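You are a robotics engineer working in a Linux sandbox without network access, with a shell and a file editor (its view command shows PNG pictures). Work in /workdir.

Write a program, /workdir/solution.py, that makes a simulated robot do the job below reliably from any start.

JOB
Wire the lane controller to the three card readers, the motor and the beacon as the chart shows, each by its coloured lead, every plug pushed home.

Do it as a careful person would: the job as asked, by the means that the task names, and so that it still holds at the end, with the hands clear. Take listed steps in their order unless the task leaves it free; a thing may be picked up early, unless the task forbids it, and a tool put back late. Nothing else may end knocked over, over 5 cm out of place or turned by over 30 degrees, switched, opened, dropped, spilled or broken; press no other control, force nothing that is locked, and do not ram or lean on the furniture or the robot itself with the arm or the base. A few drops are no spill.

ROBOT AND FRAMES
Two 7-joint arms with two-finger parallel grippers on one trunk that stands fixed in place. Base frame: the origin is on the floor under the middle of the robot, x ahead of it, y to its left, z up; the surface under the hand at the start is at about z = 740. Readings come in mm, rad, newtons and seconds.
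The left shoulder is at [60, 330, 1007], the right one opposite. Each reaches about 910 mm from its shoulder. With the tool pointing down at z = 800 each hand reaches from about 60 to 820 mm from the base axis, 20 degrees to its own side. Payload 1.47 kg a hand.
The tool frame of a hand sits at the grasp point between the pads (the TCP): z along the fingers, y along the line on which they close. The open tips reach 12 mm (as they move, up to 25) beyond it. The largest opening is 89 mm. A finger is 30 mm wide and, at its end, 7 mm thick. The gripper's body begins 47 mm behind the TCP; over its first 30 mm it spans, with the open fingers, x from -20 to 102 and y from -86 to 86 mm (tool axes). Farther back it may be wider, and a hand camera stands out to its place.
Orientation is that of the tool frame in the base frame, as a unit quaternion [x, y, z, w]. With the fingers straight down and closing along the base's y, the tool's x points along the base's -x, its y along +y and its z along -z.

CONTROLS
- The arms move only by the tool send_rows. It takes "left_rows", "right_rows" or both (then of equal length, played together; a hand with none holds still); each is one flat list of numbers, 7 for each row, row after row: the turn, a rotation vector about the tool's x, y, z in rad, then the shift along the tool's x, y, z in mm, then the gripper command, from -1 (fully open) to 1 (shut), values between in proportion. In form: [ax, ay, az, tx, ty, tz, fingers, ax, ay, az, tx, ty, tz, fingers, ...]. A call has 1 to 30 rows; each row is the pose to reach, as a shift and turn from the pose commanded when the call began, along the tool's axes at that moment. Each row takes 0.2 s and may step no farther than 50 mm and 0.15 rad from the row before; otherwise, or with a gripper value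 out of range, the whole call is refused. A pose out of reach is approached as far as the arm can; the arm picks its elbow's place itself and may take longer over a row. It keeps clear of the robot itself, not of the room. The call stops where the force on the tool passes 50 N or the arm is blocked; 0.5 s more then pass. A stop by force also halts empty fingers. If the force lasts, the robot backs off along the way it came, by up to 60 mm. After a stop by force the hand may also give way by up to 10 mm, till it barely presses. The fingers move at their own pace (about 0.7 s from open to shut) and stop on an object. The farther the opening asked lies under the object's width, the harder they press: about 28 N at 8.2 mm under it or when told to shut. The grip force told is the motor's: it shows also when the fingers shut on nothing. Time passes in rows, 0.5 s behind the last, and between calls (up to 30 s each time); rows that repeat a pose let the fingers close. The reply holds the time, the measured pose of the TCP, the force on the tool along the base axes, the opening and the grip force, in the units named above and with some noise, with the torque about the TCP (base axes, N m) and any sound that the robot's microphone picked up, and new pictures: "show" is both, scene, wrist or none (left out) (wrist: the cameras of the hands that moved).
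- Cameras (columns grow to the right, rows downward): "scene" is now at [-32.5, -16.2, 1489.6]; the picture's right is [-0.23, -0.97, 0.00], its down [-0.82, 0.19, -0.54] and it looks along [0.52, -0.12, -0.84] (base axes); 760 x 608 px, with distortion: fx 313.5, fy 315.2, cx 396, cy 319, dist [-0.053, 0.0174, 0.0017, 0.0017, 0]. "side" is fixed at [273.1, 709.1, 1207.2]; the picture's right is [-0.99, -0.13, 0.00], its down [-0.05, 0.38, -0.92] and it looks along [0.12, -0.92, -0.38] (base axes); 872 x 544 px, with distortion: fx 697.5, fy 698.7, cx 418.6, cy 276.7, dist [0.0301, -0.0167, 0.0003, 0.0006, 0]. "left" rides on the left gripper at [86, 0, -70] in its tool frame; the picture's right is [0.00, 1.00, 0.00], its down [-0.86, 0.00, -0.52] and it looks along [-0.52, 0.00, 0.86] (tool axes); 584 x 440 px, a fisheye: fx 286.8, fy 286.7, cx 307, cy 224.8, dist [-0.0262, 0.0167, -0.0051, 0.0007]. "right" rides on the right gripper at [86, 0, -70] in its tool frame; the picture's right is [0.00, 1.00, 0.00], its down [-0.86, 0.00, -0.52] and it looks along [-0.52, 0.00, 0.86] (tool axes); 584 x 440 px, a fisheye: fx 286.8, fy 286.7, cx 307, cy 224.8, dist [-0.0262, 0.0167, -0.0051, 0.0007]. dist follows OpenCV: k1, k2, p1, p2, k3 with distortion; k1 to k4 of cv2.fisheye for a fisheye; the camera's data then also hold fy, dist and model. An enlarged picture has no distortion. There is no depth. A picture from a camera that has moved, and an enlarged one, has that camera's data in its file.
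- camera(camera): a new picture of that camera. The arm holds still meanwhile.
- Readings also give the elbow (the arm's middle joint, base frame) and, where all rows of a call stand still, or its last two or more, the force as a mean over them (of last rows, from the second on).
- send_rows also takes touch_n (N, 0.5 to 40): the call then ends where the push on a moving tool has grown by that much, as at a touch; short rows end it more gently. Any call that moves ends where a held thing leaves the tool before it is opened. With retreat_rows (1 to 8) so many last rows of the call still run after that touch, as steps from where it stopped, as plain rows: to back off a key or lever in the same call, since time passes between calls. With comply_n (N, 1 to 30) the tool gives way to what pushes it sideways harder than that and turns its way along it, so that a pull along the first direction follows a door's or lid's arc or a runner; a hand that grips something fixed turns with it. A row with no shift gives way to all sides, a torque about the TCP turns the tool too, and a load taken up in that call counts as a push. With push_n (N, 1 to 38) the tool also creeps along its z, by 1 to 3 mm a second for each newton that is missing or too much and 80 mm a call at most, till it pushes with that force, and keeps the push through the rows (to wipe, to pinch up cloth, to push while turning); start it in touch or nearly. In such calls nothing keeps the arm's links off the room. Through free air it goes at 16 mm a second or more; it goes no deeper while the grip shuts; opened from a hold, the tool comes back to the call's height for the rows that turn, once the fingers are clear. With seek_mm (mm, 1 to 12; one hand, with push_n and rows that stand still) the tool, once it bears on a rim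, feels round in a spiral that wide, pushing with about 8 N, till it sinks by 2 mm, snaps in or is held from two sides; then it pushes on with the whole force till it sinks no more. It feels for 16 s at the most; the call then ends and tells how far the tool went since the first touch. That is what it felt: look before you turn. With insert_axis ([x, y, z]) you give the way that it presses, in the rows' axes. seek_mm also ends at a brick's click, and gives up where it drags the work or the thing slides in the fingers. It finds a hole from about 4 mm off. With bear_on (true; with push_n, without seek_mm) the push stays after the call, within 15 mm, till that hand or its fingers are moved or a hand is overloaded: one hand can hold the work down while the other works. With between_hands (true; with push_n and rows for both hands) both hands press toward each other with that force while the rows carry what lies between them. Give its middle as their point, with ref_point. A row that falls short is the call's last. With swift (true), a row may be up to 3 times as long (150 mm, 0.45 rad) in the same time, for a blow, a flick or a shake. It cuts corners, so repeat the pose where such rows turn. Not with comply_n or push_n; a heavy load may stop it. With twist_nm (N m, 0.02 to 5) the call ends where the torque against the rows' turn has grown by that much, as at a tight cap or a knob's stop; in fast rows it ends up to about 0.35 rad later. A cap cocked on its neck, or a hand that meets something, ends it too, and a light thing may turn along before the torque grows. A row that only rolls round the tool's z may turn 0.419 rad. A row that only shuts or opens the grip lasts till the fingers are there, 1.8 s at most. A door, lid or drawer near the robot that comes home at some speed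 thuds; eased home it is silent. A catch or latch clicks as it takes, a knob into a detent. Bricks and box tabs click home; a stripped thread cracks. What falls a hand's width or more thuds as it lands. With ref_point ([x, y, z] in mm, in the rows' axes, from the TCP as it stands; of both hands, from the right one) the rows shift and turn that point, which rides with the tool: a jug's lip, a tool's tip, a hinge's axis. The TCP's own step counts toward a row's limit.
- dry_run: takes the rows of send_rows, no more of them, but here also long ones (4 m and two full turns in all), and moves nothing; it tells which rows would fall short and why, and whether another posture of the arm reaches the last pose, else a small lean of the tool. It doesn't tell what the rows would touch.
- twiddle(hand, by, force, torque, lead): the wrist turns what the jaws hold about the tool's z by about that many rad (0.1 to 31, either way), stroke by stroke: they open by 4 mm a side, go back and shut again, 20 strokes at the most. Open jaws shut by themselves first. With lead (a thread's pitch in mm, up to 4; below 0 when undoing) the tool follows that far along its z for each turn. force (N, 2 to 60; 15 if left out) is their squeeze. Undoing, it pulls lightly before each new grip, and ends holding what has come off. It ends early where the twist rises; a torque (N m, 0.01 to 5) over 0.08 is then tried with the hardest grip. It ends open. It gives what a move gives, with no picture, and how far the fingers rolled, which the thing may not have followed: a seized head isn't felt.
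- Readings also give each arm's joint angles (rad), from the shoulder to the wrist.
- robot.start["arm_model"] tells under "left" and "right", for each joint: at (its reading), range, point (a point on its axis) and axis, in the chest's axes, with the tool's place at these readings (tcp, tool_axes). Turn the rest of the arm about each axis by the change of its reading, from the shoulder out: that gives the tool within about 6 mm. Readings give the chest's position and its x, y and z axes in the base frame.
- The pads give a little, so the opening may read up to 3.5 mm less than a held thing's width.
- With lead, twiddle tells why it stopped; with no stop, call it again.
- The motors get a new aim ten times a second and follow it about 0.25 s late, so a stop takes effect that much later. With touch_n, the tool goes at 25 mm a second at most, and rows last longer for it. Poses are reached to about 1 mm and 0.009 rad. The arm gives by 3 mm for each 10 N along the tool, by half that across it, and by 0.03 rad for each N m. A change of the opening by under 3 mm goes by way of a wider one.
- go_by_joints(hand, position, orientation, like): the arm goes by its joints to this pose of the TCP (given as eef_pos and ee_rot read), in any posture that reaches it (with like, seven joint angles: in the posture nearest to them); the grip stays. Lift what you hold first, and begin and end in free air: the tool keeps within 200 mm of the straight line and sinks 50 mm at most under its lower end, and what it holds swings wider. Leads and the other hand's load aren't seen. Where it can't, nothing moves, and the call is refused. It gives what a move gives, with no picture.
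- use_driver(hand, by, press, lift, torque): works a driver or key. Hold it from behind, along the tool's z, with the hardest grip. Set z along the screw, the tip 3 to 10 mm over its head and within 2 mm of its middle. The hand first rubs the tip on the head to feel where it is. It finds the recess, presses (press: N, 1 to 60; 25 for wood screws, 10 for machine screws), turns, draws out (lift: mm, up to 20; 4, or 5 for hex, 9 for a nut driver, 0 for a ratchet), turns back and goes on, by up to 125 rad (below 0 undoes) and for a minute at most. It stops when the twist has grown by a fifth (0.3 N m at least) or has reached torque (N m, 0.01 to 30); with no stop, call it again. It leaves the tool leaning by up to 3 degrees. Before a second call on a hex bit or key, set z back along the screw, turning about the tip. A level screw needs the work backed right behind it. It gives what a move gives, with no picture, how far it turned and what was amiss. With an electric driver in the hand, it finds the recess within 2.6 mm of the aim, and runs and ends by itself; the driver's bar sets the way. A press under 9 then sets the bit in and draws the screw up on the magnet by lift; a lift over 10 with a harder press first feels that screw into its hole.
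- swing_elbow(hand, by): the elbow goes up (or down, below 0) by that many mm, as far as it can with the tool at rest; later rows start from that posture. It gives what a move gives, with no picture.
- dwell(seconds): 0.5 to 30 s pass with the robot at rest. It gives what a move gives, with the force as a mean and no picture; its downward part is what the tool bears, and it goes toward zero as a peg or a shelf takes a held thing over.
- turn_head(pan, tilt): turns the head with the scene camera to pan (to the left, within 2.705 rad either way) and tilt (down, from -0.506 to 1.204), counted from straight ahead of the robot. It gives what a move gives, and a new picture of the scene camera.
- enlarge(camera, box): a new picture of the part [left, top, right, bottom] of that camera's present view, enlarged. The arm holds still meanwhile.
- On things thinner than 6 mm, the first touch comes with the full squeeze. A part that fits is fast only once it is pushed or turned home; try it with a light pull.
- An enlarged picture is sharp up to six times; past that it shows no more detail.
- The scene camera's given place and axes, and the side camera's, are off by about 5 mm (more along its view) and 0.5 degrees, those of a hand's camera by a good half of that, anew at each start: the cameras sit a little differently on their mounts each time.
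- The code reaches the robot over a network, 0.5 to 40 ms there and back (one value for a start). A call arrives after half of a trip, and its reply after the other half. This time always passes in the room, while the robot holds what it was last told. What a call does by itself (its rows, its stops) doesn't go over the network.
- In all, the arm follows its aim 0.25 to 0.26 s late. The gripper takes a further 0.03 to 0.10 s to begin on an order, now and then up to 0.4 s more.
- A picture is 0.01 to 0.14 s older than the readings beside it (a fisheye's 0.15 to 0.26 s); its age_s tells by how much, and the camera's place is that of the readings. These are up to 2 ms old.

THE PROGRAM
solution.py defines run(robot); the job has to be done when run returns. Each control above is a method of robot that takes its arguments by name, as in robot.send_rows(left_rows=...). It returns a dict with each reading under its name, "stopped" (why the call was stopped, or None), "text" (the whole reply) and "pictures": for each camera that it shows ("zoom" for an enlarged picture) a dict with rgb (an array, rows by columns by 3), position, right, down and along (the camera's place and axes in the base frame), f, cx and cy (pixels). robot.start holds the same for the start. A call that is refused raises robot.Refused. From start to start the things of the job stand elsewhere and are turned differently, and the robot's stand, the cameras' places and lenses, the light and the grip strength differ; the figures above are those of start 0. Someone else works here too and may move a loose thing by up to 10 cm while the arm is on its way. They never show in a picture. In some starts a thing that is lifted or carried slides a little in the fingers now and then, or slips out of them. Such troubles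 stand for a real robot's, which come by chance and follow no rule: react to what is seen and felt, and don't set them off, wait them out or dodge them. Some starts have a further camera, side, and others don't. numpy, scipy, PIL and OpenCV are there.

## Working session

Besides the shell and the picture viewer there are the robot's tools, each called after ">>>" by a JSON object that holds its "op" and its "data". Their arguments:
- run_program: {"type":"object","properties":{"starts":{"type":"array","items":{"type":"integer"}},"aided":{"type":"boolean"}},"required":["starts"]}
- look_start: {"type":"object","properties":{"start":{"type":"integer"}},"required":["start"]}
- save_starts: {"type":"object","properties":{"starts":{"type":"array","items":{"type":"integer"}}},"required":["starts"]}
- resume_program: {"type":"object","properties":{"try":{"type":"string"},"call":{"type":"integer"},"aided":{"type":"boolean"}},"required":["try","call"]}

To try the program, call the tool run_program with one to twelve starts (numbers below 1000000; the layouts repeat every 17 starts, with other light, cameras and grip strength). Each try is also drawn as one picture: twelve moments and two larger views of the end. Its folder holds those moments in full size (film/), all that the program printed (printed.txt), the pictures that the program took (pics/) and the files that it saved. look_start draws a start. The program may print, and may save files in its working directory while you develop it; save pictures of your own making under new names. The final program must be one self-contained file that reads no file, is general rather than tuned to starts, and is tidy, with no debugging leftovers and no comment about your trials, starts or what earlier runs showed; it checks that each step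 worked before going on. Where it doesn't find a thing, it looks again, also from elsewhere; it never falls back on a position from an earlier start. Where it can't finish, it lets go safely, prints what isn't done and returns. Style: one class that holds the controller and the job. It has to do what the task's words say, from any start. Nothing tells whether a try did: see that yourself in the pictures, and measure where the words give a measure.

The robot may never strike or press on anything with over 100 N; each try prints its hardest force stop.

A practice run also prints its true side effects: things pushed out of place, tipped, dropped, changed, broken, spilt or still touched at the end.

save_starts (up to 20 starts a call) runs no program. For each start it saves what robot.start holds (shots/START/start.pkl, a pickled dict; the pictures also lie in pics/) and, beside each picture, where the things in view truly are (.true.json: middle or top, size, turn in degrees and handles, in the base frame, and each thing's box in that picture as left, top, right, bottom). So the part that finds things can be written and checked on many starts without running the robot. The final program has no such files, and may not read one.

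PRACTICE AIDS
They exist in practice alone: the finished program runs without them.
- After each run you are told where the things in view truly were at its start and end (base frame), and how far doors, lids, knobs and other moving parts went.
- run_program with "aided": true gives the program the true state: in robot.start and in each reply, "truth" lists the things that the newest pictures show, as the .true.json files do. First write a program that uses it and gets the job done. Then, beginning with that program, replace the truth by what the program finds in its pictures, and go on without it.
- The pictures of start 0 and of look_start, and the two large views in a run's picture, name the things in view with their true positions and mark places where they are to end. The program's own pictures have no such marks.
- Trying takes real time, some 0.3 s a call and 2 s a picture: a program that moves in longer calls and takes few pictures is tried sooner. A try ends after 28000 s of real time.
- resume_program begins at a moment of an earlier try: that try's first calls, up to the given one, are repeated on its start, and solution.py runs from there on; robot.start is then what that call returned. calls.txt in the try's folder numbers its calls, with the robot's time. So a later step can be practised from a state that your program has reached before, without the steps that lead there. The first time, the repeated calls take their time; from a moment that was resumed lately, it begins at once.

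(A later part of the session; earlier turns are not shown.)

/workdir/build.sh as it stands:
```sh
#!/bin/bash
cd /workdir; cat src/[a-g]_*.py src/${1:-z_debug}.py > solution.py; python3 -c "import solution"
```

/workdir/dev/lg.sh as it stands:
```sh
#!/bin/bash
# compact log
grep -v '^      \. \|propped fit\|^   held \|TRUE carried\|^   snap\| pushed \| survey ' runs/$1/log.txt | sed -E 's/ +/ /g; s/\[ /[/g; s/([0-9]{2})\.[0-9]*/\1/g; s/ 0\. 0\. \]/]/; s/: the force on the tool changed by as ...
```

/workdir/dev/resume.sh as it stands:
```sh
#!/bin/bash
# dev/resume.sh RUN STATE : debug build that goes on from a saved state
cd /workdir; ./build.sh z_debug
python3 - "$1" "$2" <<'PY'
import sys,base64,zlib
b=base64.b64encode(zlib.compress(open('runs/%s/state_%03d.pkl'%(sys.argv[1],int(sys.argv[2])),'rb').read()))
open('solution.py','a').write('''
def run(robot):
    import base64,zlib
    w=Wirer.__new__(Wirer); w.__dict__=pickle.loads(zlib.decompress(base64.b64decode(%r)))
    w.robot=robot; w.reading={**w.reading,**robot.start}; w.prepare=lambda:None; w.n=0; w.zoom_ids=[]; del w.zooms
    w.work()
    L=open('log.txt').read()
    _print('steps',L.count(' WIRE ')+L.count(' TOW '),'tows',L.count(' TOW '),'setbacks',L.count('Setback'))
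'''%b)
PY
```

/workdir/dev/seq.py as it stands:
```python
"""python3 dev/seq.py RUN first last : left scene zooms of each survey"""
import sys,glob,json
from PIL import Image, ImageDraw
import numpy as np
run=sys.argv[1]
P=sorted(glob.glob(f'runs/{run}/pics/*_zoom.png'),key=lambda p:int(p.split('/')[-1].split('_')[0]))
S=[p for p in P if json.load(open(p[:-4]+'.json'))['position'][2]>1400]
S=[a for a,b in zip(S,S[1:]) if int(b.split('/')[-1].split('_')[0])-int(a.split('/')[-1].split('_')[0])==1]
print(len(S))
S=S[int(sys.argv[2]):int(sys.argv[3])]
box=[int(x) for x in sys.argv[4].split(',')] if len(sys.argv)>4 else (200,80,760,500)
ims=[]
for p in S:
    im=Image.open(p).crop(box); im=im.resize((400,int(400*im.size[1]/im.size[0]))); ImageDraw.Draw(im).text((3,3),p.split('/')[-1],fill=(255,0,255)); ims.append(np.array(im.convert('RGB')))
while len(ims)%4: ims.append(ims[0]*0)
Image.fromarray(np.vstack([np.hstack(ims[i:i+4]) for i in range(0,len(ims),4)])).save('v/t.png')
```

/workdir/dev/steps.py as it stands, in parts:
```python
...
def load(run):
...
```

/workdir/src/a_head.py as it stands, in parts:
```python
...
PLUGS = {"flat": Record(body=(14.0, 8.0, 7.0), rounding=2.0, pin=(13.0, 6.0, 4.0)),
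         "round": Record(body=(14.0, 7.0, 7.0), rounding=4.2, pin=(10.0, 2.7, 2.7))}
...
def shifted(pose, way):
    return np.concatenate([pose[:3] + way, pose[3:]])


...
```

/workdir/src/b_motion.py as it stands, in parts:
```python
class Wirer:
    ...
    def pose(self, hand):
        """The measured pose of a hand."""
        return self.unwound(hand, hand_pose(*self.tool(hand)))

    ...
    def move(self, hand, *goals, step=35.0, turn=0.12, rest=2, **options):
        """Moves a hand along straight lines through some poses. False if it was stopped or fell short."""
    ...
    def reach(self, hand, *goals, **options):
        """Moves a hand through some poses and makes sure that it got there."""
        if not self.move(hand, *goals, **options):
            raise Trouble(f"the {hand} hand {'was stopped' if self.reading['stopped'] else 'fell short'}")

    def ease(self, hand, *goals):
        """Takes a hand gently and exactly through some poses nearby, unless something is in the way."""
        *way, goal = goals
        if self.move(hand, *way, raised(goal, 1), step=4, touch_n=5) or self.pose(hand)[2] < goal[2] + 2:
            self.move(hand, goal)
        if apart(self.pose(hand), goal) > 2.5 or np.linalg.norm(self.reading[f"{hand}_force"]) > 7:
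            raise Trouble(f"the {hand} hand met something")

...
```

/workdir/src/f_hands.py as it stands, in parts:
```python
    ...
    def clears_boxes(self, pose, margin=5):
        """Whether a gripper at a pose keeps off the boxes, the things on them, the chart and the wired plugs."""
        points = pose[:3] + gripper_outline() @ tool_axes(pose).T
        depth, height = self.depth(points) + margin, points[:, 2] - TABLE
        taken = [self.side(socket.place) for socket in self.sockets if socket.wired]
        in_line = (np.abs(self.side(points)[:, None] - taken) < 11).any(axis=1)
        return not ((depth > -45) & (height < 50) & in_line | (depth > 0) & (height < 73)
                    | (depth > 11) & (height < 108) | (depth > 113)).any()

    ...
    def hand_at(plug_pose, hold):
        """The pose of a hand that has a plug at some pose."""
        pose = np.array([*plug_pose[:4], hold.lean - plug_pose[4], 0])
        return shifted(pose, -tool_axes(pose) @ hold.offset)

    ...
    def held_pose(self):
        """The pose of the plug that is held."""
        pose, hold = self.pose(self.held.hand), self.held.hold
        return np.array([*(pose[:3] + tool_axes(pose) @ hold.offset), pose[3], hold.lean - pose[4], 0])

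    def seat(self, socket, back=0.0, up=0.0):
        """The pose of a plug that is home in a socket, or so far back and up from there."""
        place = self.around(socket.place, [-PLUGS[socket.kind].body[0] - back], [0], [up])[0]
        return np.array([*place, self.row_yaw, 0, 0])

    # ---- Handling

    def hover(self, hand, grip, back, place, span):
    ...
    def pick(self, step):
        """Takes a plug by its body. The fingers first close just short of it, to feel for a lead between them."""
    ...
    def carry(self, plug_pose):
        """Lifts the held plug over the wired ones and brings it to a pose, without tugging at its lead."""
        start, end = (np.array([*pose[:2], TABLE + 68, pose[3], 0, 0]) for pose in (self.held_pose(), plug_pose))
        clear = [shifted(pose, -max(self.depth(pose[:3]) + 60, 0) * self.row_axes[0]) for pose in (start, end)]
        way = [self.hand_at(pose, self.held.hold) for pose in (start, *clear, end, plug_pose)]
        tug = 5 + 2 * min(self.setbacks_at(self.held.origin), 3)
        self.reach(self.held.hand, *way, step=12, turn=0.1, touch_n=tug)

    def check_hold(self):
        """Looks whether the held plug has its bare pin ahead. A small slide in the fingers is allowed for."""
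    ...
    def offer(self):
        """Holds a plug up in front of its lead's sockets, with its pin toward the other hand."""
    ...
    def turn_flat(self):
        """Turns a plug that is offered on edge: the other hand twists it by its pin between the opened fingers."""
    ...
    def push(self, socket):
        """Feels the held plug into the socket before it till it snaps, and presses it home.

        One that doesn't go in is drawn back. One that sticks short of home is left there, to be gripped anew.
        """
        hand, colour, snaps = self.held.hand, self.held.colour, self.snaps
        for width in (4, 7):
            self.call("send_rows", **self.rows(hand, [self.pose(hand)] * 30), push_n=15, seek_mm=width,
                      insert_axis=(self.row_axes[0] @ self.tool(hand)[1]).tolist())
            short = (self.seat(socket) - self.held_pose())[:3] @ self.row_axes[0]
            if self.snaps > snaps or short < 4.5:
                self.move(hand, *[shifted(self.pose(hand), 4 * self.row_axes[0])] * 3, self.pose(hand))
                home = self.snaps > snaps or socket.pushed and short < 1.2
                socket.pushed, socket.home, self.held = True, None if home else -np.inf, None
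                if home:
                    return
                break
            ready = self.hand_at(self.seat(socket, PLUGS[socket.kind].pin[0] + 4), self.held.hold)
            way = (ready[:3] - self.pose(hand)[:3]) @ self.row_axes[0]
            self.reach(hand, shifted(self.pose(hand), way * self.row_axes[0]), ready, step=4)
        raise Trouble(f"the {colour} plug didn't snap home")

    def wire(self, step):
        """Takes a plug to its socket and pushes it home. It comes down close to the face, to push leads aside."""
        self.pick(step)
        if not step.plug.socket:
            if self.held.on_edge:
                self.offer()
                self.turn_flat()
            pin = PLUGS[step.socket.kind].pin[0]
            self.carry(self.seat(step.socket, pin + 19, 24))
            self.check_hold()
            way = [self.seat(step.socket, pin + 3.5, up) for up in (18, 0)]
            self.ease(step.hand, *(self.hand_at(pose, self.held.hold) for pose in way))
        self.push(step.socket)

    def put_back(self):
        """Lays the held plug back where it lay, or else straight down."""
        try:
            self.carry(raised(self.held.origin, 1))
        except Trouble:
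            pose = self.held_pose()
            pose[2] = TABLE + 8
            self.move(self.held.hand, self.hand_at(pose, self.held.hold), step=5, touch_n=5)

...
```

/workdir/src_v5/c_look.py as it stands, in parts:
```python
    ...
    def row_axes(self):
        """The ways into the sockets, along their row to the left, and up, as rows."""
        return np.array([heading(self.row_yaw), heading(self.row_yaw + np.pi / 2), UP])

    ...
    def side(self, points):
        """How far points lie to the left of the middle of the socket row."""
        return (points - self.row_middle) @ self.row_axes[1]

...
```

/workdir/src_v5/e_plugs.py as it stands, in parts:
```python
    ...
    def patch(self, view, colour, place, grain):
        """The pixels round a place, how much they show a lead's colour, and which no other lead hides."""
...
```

```bash
cd /workdir && dev/lg.sh 039_start1111 | cut -c1-200 | grep -v '^ *\.' | tail -50; sed -n '1,3p;358,375p' runs/036_start1116/calls.txt | cut -c1-150; ls runs/039_start1116/state* | tail -1; python3 dev/seq.py 036_start1111 8 28
```

```text
 #171 inspected blue [557 130 747 275] fit 0.92 COV fl
Setback: a lead lies across the blue plug.
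#177 WIRE red [532 -133 747 84] fit 0.90 fl -> 9 right 0.1
 #182 inspected red [531 -132 747 85] fit 0.92 fl
 #185 lowered miss [-0.3 0.9 0.1 0. -0.1 -0.2] [0.3, -0.4, -0.1]
 #186 took 14 asked 15 0.0
 #187 took 14 asked 0 27
#200 WIRE red [492 -131 747 82] fit 0.91 -> 6 right 0.26
 #205 inspected red [491 -131 747 83] fit 0.91
 #208 lowered miss [1. 1. 0.2 -0.2 0.1 0.2] [-0.1, 0.7, 0.0]
 #209 took 14 asked 0 27
#222 WIRE orange [629 4.7 747 69] fit 0.93 -> 8 right 0.26
 #227 inspected orange [629 4.5 747 71] fit 0.86 fl
 #230 lowered miss [-0.2 0.6 -0. 0. -0. -0.2] [-0.2, -0.3, 0.2]
 #231 took 14 asked 15 0.0
 #232 took 13 asked 0 28
#244 WIRE orange [591 -8.2 747 47] fit 0.96 -> 7 right 0.26
 #249 inspected orange [590 -8.7 747 49] fit 0.91
 #252 lowered miss [-0.9 -0.8 -0.4 -0. -0.3 0.3] [0.5, 0.2, -0.7]
 #253 took 13 asked 0 28
#265 WIRE blue [521 128 747 258] fit 0.97 fl -> 0 left 0.1
 #270 inspected blue [521 129 747 257] fit 0.88 COV fl
Setback: a lead lies across the blue plug.
#276 WIRE green [466 191 747 300] fit 0.91 -> 2 left 0.26
 #281 inspected green [466 191 747 300] fit 0.92
 #284 lowered miss [-0.5 -0. 1. 0.3 0.2 -0.1] [-0.1, -0.2, -0.4]
 #285 took 16 asked 0 28
#297 WIRE green [427 157 747 259] fit 0.90 -> 4 left 0.26
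 #302 inspected green [427 157 747 259] fit 0.91
 #305 lowered miss [-0.5 -0.8 -0. -0. -0. 0.1] [-0.4, 0.8, -0.4]
 #306 took 16 asked 0 27
#319 TOW blue [521 128 747 257] fit 0.96 COV fl left at [516 292 743 464] grip [515 297 768 464 14 0. ] to [416 394 768 128 14 0. ] crowd 0 cost 241 cpu 1.1
 #325 lowered miss [0.7 0.9 0.3 -0.2 0.2 0.4] [1.0, -0.4, 0.1]
 #326 took 2.4 asked 0 27
#334 WIRE blue [513 246 747 313] fit 0.89 fl -> 0 left 0.1
 #339 inspected blue [513 246 747 312] fit 0.92 fl
 #342 lowered miss [0.3 -0.3 0.2 -0. 0.2 0.1] [-0.9, 0.1, -0.8]
 #343 took 17 asked 17 0.1
 #344 took 16 asked 0 27
#356 WIRE blue [557 131 747 278] fit 0.96 COV fl -> 5 left 0.1
 #361 inspected blue [557 131 747 279] fit 0.90 COV fl
Setback: a lead lies across the blue plug.
#367 TOW blue [557 131 747 278] fit 0.90 COV fl left at [542 213 743 462] grip [541 218 768 462 14 0. ] to [473 299 768 123 14 0. ] crowd 0 cost 207 cpu 0.8
 #373 lowered miss [0.3 -0.7 -0.5 0.5 -0.1 -0. ] [0.4, 0.6, 1.6]
 #374 took 3.3 asked 0 27
#382 WIRE blue [523 220 747 272] fit 0.92 -> 5 left 0.26
 #387 inspected blue [523 220 747 272] fit 0.93
 #390 lowered miss [-0.1 0.3 0.5 0.3 0.1 0. ] [0.3, 0.2, 0.6]
 #391 took 16 asked 0 27
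Done: every plug is home.
1 2.9 s go_by_joints
2 6.0 s go_by_joints
3 7.0 s turn_head
358 654.1 s send_rows
359 655.9 s send_rows
360 660.8 s send_rows
361 662.3 s send_rows
362 664.0 s send_rows
363 666.7 s send_rows
364 667.8 s send_rows
365 670.9 s go_by_joints
366 670.9 s enlarge
367 670.9 s enlarge
368 674.3 s go_by_joints
369 676.0 s send_rows
370 676.1 s enlarge
371 678.1 s send_rows
372 678.1 s enlarge
373 680.0 s send_rows
374 682.1 s send_rows
375 683.3 s send_rows
runs/039_start1116/state_267.pkl
52
```

View /workdir/v/t.png

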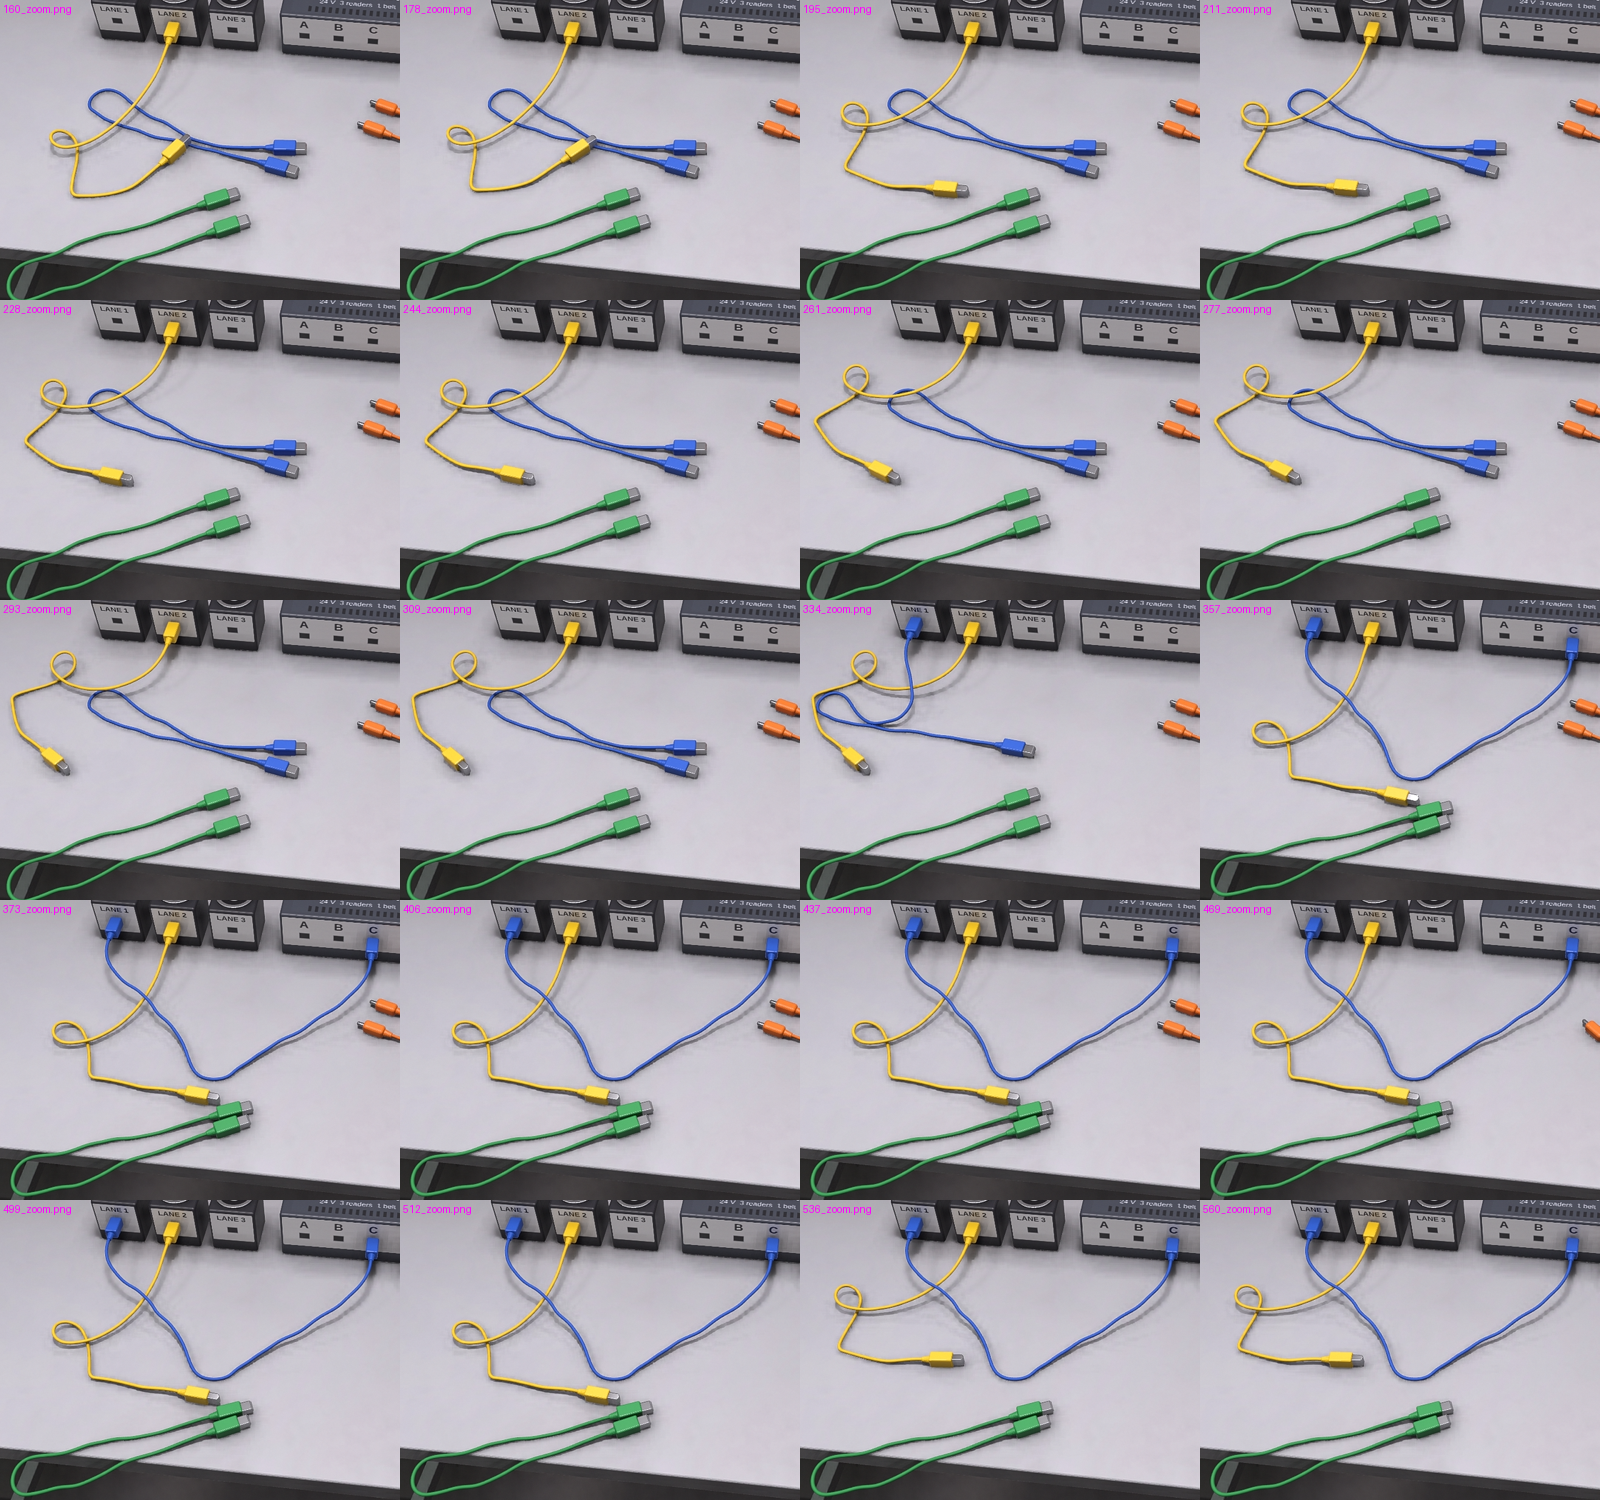

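```bash
cd /workdir && cat > dev/patch.py <<'PY'
"""python3 dev/patch.py RUN PUSHEDBITS : writes state_999.pkl from the run's last state"""
import sys,glob,pickle
run=sys.argv[1]
d=pickle.load(open(sorted(f for f in glob.glob(f'runs/{run}/state_*.pkl') if '999' not in f)[-1],'rb'))
for s,b in zip(d['sockets'],sys.argv[2]): s.pushed=s.wired=b=='1'; s.home=None
d['setbacks']=[]
pickle.dump(d,open(f'runs/{run}/state_999.pkl','wb'))
PY
python3 dev/patch.py 039_start1116 1111011111; python3 dev/patch.py 039_start1111 0100000000; sed -n '140,175p' runs/036_start1111/calls.txt | tr '\n' ';'; dev/resume.sh 039_start1116 999
```

```text
140 258.6 s send_rows;141 260.7 s send_rows;142 261.9 s send_rows;143 263.4 s send_rows;144 264.9 s send_rows;145 266.5 s send_rows;146 267.8 s send_rows;147 269.2 s send_rows;148 271.0 s go_by_joints;149 271.1 s enlarge;150 271.1 s enlarge;151 278.7 s go_by_joints;152 280.5 s send_rows;153 280.5 s enlarge;154 282.6 s send_rows;155 284.8 s send_rows;156 285.9 s send_rows;157 287.5 s send_rows;158 291.6 s send_rows;159 293.4 s send_rows;160 294.9 s send_rows;161 297.6 s send_rows;162 298.8 s send_rows;163 302.8 s go_by_joints;164 302.8 s enlarge;165 302.8 s enlarge;166 310.0 s go_by_joints;167 311.7 s send_rows;168 311.8 s enlarge;169 313.9 s send_rows;170 313.9 s enlarge;171 316.0 s send_rows;172 318.1 s send_rows;173 319.3 s send_rows;174 320.9 s send_rows;175 322.4 s send_rows;
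```

>>> {"op": "resume_program", "data": {"try": "036_start1116", "call": 365}}

```text
start 1116: the program ran to its end; ended at 808 s after 54 calls; force stops 0; side effects: none; picture: runs/040_start1116/film.png
truly, at the start (base frame, mm): yellow lead middle [498.0, 185.0, 743.0]; yellow plug middle [532.0, 47.0, 747.0], turned -160.0 degrees; yellow plug middle [567.0, 67.0, 747.0], turned -155.0 degrees; green lead middle [395.0, 205.0, 744.0]; green plug middle [336.0, 79.0, 747.0], turned 160.0 degrees; green plug middle [371.0, 69.0, 749.0], turned 161.0 degrees; blue lead middle [402.0, 94.0, 743.0]; blue plug middle [476.0, -43.0, 747.0], turned -145.0 degrees; blue plug middle [510.0, -20.0, 747.0], turned -145.0 degrees; red lead middle [413.0, -206.0, 743.0]; red plug middle [354.0, -82.0, 747.0], turned 17.0 degrees; red plug middle [392.0, -71.0, 747.0], turned 17.0 degrees; orange lead middle [514.0, -317.0, 743.0]; orange plug middle [498.0, -180.0, 747.0], turned -2.0 degrees; orange plug middle [538.0, -181.0, 747.0], turned -2.0 degrees
truly, at the end (base frame, mm): yellow lead middle [487.0, 161.0, 758.0]; yellow plug middle [602.0, 250.0, 780.0], turned -89.0 degrees; yellow plug middle [602.0, 72.0, 780.0], turned -91.0 degrees; green lead middle [492.0, 126.0, 769.0]; green plug middle [601.0, 168.0, 780.0], turned -84.0 degrees; green plug middle [602.0, 26.0, 780.0], turned -90.0 degrees; blue lead middle [482.0, 156.0, 756.0]; blue plug middle [602.0, -19.0, 780.0], turned -91.0 degrees; blue plug middle [602.0, 330.0, 780.0], turned -88.0 degrees; red lead middle [499.0, -212.0, 759.0]; red plug middle [601.0, -66.0, 781.0], turned -90.0 degrees; red plug middle [601.0, -350.0, 781.0], turned -90.0 degrees; orange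 lead middle [470.0, -183.0, 757.0]; orange plug middle [601.0, -112.0, 780.0], turned -88.0 degrees; orange plug middle [601.0, -230.0, 780.0], turned -90.0 degrees
Done: every plug is home.
steps 2 tows 0 setbacks 0
```

```bash
cd /workdir && R=$(ls -d runs/*_start* | tail -1); cut -c1-330 $R/log.txt
```

```text
#2 t690 survey wired 1101011111
      . green [594.  170.4 779.4   0.1   0.    0. ] fit 0.91 IN
      . green [400.7 203.4 747.  287.9   0.    0. ] fit 0.88
#2 t690 WIRE green [400.7 203.4 747.  287.9   0.    0. ] fit 0.88 -> 4 left 0.26
   propped fit green [398.6 202.7 748.8 283.   -5.    0. ] fit 0.80
   propped fit green [397.6 206.5 740.7 464.5  -9.8   0. ] fit 0.72
   #7 t698 inspected green [398.6 202.7 747.  283.    0.    0. ] fit 0.80 fl
   #10 t703 lowered miss [ 1.   0.8 -0.5 -0.2  0.  -0.4] [0.1, 0.5, -0.1]
   #11 t704 took 16.7 asked 17.0 0.0
   #12 t706 took 14.3 asked 0 28.0
   held [-0.2  0.2 -0.   2.2 -7.8  0. ] fit 0.77
   #19 t727 took 8.1 asked 0 27.9
   #23 t738 took 16.0 asked 0 27.8
   held [ 1.9 -0.2  0.  -0.1 -3.3  0. ] fit 0.84
   snap stopped in row 20  [': [7.0, -0.4, 1.6]']
   #33 t765 pushed [ 0.6 -0.4  1.2 -0.2  2.7  0. ] True None
#39 t771 survey wired 1101111111
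      . green [594.1 170.4 779.4   0.1   0.    0. ] fit 0.91 IN
#39 t771 WIRE green [594.1 170.4 779.4   0.1   0.    0. ] fit 0.91 IN -> 2 left 0.26
   #42 t776 inspected green [594.4 166.4 779.4  10.2   0.    0. ] fit 0.91
   #45 t781 lowered miss [ 0.7  0.4 -0.9 -0.1  0.1 -0.1] [-0.2, 0.0, -0.8]
   #46 t782 took 16.0 asked 0 27.5
   snap None ['h: [3.6, 0.7, 0.9]']
   !#48 send_rows  ['heard: snap'] [([-10.7, -0.8, -2.1], 16.0)] []
   #48 t801 pushed [-1.  -3.8  0.6 10.2  1.5  0. ] True None
#54 t808 survey wired 1111111111
Done: every plug is home.
```

```bash
cd /workdir && python3 - <<'PY'
p='src/f_hands.py'; s=open(p).read()
s=s.replace('''    # ---- Handling
''','''    def in_line(self, socket, back, up=0.0):
        """The pose of the hand that has its plug in line with a socket, so far back and up from home."""
        return self.hand_at(self.seat(socket, back, up), self.held.hold)

    def way_home(self, socket):
        """How much farther the held plug has to go into a socket."""
        return (self.seat(socket) - self.held_pose())[:3] @ self.row_axes[0]

    # ---- Handling
''')
s=s.replace('''        in_line = (np.abs(self.side(points)[:, None] - taken) < 11).any(axis=1)
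        return not ((depth > -45) & (height < 50) & in_line |''','''        at_plug = (np.abs(self.side(points)[:, None] - taken) < 11).any(axis=1)
        return not ((depth > -45) & (height < 50) & at_plug |''')
s=s.replace('''            short = (self.seat(socket) - self.held_pose())[:3] @ self.row_axes[0]
''','''            short = self.way_home(socket)
''')
s=s.replace('''            ready = self.hand_at(self.seat(socket, PLUGS[socket.kind].pin[0] + 4), self.held.hold)
            way = (ready[:3] - self.pose(hand)[:3]) @ self.row_axes[0]
            self.reach(hand, shifted(self.pose(hand), way * self.row_axes[0]), ready, step=4)
''','''            back = PLUGS[socket.kind].pin[0] + 4
            drawn = shifted(self.pose(hand), (short - back) * self.row_axes[0])
            self.reach(hand, drawn, self.in_line(socket, back), step=4)
''')
old=s[s.index('    def wire(self, step):'):s.index('    def put_back(self):')]
s=s.replace(old,'''    def wire(self, step):
        """Takes a plug to its socket and pushes it home. It comes down close to the face, to push leads aside."""
        socket, pin = step.socket, PLUGS[step.socket.kind].pin[0]
        self.pick(step)
        if step.plug.socket:
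            self.move(step.hand, self.in_line(socket, self.way_home(socket)), step=1, turn=0.04)
        else:
            if self.held.on_edge:
                self.offer()
                self.turn_flat()
            self.carry(self.seat(socket, pin + 19, 24))
            self.check_hold()
            self.ease(step.hand, self.in_line(socket, pin + 3.5, 18), self.in_line(socket, pin + 3.5))
        self.push(socket)

''')
open(p,'w').write(s)
PY
awk 'length>120' src/[a-g]*.py; dev/resume.sh 039_start1116 999
```

```text
(no output)
```

>>> {"op": "resume_program", "data": {"try": "036_start1116", "call": 365}}

```text
start 1116: the program ran to its end; ended at 797 s after 55 calls; force stops 0; side effects: none; picture: runs/041_start1116/film.png
truly, at the start (base frame, mm): yellow lead middle [498.0, 185.0, 743.0]; yellow plug middle [532.0, 47.0, 747.0], turned -160.0 degrees; yellow plug middle [567.0, 67.0, 747.0], turned -155.0 degrees; green lead middle [395.0, 205.0, 744.0]; green plug middle [336.0, 79.0, 747.0], turned 160.0 degrees; green plug middle [371.0, 69.0, 749.0], turned 161.0 degrees; blue lead middle [402.0, 94.0, 743.0]; blue plug middle [476.0, -43.0, 747.0], turned -145.0 degrees; blue plug middle [510.0, -20.0, 747.0], turned -145.0 degrees; red lead middle [413.0, -206.0, 743.0]; red plug middle [354.0, -82.0, 747.0], turned 17.0 degrees; red plug middle [392.0, -71.0, 747.0], turned 17.0 degrees; orange lead middle [514.0, -317.0, 743.0]; orange plug middle [498.0, -180.0, 747.0], turned -2.0 degrees; orange plug middle [538.0, -181.0, 747.0], turned -2.0 degrees
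truly, at the end (base frame, mm): yellow lead middle [487.0, 161.0, 758.0]; yellow plug middle [602.0, 250.0, 780.0], turned -89.0 degrees; yellow plug middle [602.0, 72.0, 780.0], turned -91.0 degrees; green lead middle [494.0, 129.0, 768.0]; green plug middle [602.0, 170.0, 781.0], turned -90.0 degrees; green plug middle [602.0, 26.0, 780.0], turned -90.0 degrees; blue lead middle [482.0, 156.0, 756.0]; blue plug middle [602.0, -19.0, 780.0], turned -91.0 degrees; blue plug middle [602.0, 330.0, 780.0], turned -88.0 degrees; red lead middle [499.0, -212.0, 759.0]; red plug middle [601.0, -66.0, 781.0], turned -90.0 degrees; red plug middle [601.0, -350.0, 781.0], turned -90.0 degrees; orange lead middle [470.0, -183.0, 757.0]; orange plug middle [601.0, -112.0, 780.0], turned -88.0 degrees; orange plug middle [601.0, -230.0, 780.0], turned -90.0 degrees
Done: every plug is home.
steps 2 tows 0 setbacks 0
```

```bash
cd /workdir && R=$(ls -d runs/*_start* | tail -1); cut -c1-330 $R/log.txt | tail -9;  grep -A1 -E '^#4[4-9] ' $R/moves.txt | cut -c1-200; dev/resume.sh 039_start1111 999
```

```text
      . green [594.  170.4 779.4   0.1   0.    0. ] fit 0.91 IN
#39 t770 WIRE green [594.  170.4 779.4   0.1   0.    0. ] fit 0.91 IN -> 2 left 0.26
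   #42 t776 inspected green [594.3 166.5 779.4  10.3   0.    0. ] fit 0.91
   #45 t781 lowered miss [ 0.6  0.7 -1.6 -0.  -0.1 -0.1] [0.1, -0.8, 0.8]
   #46 t783 took 16.0 asked 0 27.5
   snap stopped in row 18  [': [7.1, -0.2, 2.1]']
   #49 t791 pushed [0.4 0.  1.6 0.3 3.8 0. ] True None
#55 t796 survey wired 1111111111
Done: every plug is home.
#44 t780.1 send_rows left 7 [582.2 165.4 806.   10.3  14.8  -0.1] [0.688, 0.396, -0.36, 2.145, 0.009, 0.4, 0.543] w 24.2 0.1 F [0.1, -0.3, -0.3] ["left joints allow a turn about the tool's z of: [4.36
   goal [583.6 164.6 802.2  10.3  14.9   0. ]
#45 t781.2 send_rows left 3 [584.2 165.3 800.6  10.3  14.8  -0.1] [0.681, 0.412, -0.353, 2.14, 0.016, 0.391, 0.538] w 24.2 0.1 F [0.1, -0.8, 0.8] ["left joints allow a turn about the tool's z of: [4.3
   goal [584.2 165.3 800.6  10.3  14.8  -0.1]
#46 t782.7 send_rows left 4 [583.9 164.3 801.1  10.2  14.9   0.4] [0.691, 0.414, -0.36, 2.136, 0.003, 0.396, 0.548] w 16.0 27.5 F [-1.0, -1.3, 1.2] ["left joints allow a turn about the tool's z of: [4
   goal [583.7 170.4 801.1   0.1  14.9   0. ]
#47 t785.0 send_rows left 9 [583.3 170.4 801.    0.4  15.2  -0.5] [0.576, 0.386, -0.264, 2.175, 0.044, 0.342, 0.312] w 16.0 28.4 F [-0.8, -0.9, 3.1] ["left joints allow a turn about the tool's z of: [
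#48 t789.1 send_rows left 30 [591.4 170.2 803.3   0.4  11.4   0.3] [0.548, 0.419, -0.244, 2.079, 0.061, 0.471, 0.288] w 16.0 27.9 F [-0.7, -0.8, 0.2] ["left joints allow a turn about the tool's z of: 
   goal [595.4 170.2 803.3   0.4  11.4   0.3] [595.4 170.2 803.3   0.4  11.4   0.3] [595.4 170.2 803.3   0.4  11.4   0.3] [591.4 170.2 803.3   0.4  11.4   0.3]
#49 t790.9 send_rows left 6 [591.5 170.2 803.4   0.4  11.1   0.4] [0.546, 0.419, -0.243, 2.073, 0.061, 0.478, 0.286] w 16.0 27.9 F [-2.5, -1.5, -1.4] ["left joints allow a turn about the tool's z of: 
   goal [591.5 170.2 803.4   0.4  11.1   0.4]
```

>>> {"op": "resume_program", "data": {"try": "036_start1111", "call": 163}}

```text
start 1111: the program ran to its end; ended at 916 s after 317 calls; force stops 0; side effects: none; picture: runs/042_start1111/film.png
truly, at the start (base frame, mm): yellow lead middle [685.0, 290.0, 751.0]; yellow plug middle [641.0, 162.0, 747.0], turned 163.0 degrees; yellow plug middle [680.0, 150.0, 747.0], turned 163.0 degrees; green lead middle [384.0, 302.0, 740.0]; green plug middle [431.0, 171.0, 747.0], turned -152.0 degrees; green plug middle [466.0, 190.0, 747.0], turned -152.0 degrees; blue lead middle [601.0, 261.0, 743.0]; blue plug middle [521.0, 127.0, 747.0], turned 157.0 degrees; blue plug middle [557.0, 111.0, 747.0], turned 157.0 degrees; red lead middle [502.0, -267.0, 743.0]; red plug middle [492.0, -131.0, 747.0], turned -4.0 degrees; red plug middle [532.0, -134.0, 747.0], turned -4.0 degrees; orange lead middle [583.0, -122.0, 743.0]; orange plug middle [592.0, 17.0, 747.0], turned -19.0 degrees; orange plug middle [630.0, 4.0, 747.0], turned -19.0 degrees
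truly, at the end (base frame, mm): yellow lead middle [592.0, 200.0, 757.0]; yellow plug middle [702.0, 300.0, 780.0], turned -89.0 degrees; yellow plug middle [702.0, 122.0, 780.0], turned -91.0 degrees; green lead middle [571.0, 146.0, 758.0]; green plug middle [702.0, 76.0, 780.0], turned -90.0 degrees; green plug middle [702.0, 220.0, 780.0], turned -90.0 degrees; blue lead middle [604.0, 205.0, 767.0]; blue plug middle [702.0, 380.0, 780.0], turned -89.0 degrees; blue plug middle [702.0, 30.0, 780.0], turned -90.0 degrees; red lead middle [604.0, -178.0, 759.0]; red plug middle [700.0, -16.0, 780.0], turned -89.0 degrees; red plug middle [700.0, -300.0, 780.0], turned -90.0 degrees; orange lead middle [571.0, -127.0, 759.0]; orange plug middle [701.0, -62.0, 781.0], turned -90.0 degrees; orange plug middle [700.0, -180.0, 781.0], turned -90.0 degrees
Done: every plug is home.
steps 14 tows 2 setbacks 3
```

```bash
cd /workdir && R=$(ls -d runs/*_start* | tail -1); cut -c1-230 $R/log.txt | grep -v '^ *\.' | head -30
```

```text
#6 t314 survey wired 0100000000
#6 t314 WIRE yellow [489.  259.1 747.  281.9   0.    0. ] fit 0.91 fl -> 3 left 0.1
   propped fit yellow [488.3 259.4 747.7 280.4   3.8   0. ] fit 0.82
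   propped fit yellow [487.6 263.2 741.4 460.5   3.7   0. ] fit 0.74
   #11 t322 inspected yellow [488.3 259.4 747.  280.4   0.    0. ] fit 0.82 fl
   #14 t328 lowered miss [ 0.4  0.5  0.1 -0.1 -0.1  0.1] [0.0, -0.7, -0.8]
   #15 t330 took 16.8 asked 17.0 0.0
   #16 t331 took 13.6 asked 0 27.7
   held [-0.7  0.9 -0.  -0.9  5.5  0. ] fit 0.82
   #23 t352 took 7.8 asked 0 27.5
   #27 t362 took 15.9 asked 0 27.8
   held [ 0.1  0.1  0.  -0.3  2.4  0. ] fit 0.90
   snap stopped in row 30  [': [6.6, -0.6, 0.7]']
   #37 t391 pushed [ 0.4 -0.1  0.6 -0.2  2.4  0. ] True None
#47 t404 survey wired 0101000000
#47 t404 WIRE red [ 532.1 -133.2  747.    85.     0.     0. ] fit 0.91 fl -> 9 right 0.1
   propped fit red [ 531.6 -132.8  748.3   85.8    7.7    0. ] fit 0.92
   propped fit red [ 531.3 -137.1  746.3  265.8   13.8    0. ] fit 0.76
   #52 t413 inspected red [ 531.6 -132.8  747.    85.8    0.     0. ] fit 0.92 fl
   #55 t418 lowered miss [-0.1  1.1 -0.1 -0.  -0.1  0. ] [0.2, 0.5, -0.3]
   #56 t420 took 14.6 asked 15.0 0.0
   #57 t421 took 13.6 asked 0 27.7
   held [ 0.9  0.2 -0.   0.   2.1  0. ] fit 0.79
   snap stopped in row 17  [': [6.7, -0.1, 1.1]']
   #64 t444 pushed [-0.3  0.   1.1  0.   3.4  0. ] True None
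#74 t456 survey wired 0101000001
#74 t456 WIRE red [ 492.3 -131.6  747.    82.8    0.     0. ] fit 0.91 -> 6 right 0.26
   propped fit red [ 491.9 -131.6  748.2   83.6    5.4    0. ] fit 0.91
   propped fit red [ 491.3 -136.2  744.9  263.1   16.3    0. ] fit 0.76
   #79 t464 inspected red [ 491.9 -131.6  747.    83.6    0.     0. ] fit 0.91
```

```bash
cd /workdir && cp -r src src_v6 && ./build.sh z_debug
```

```text
(no output)
```

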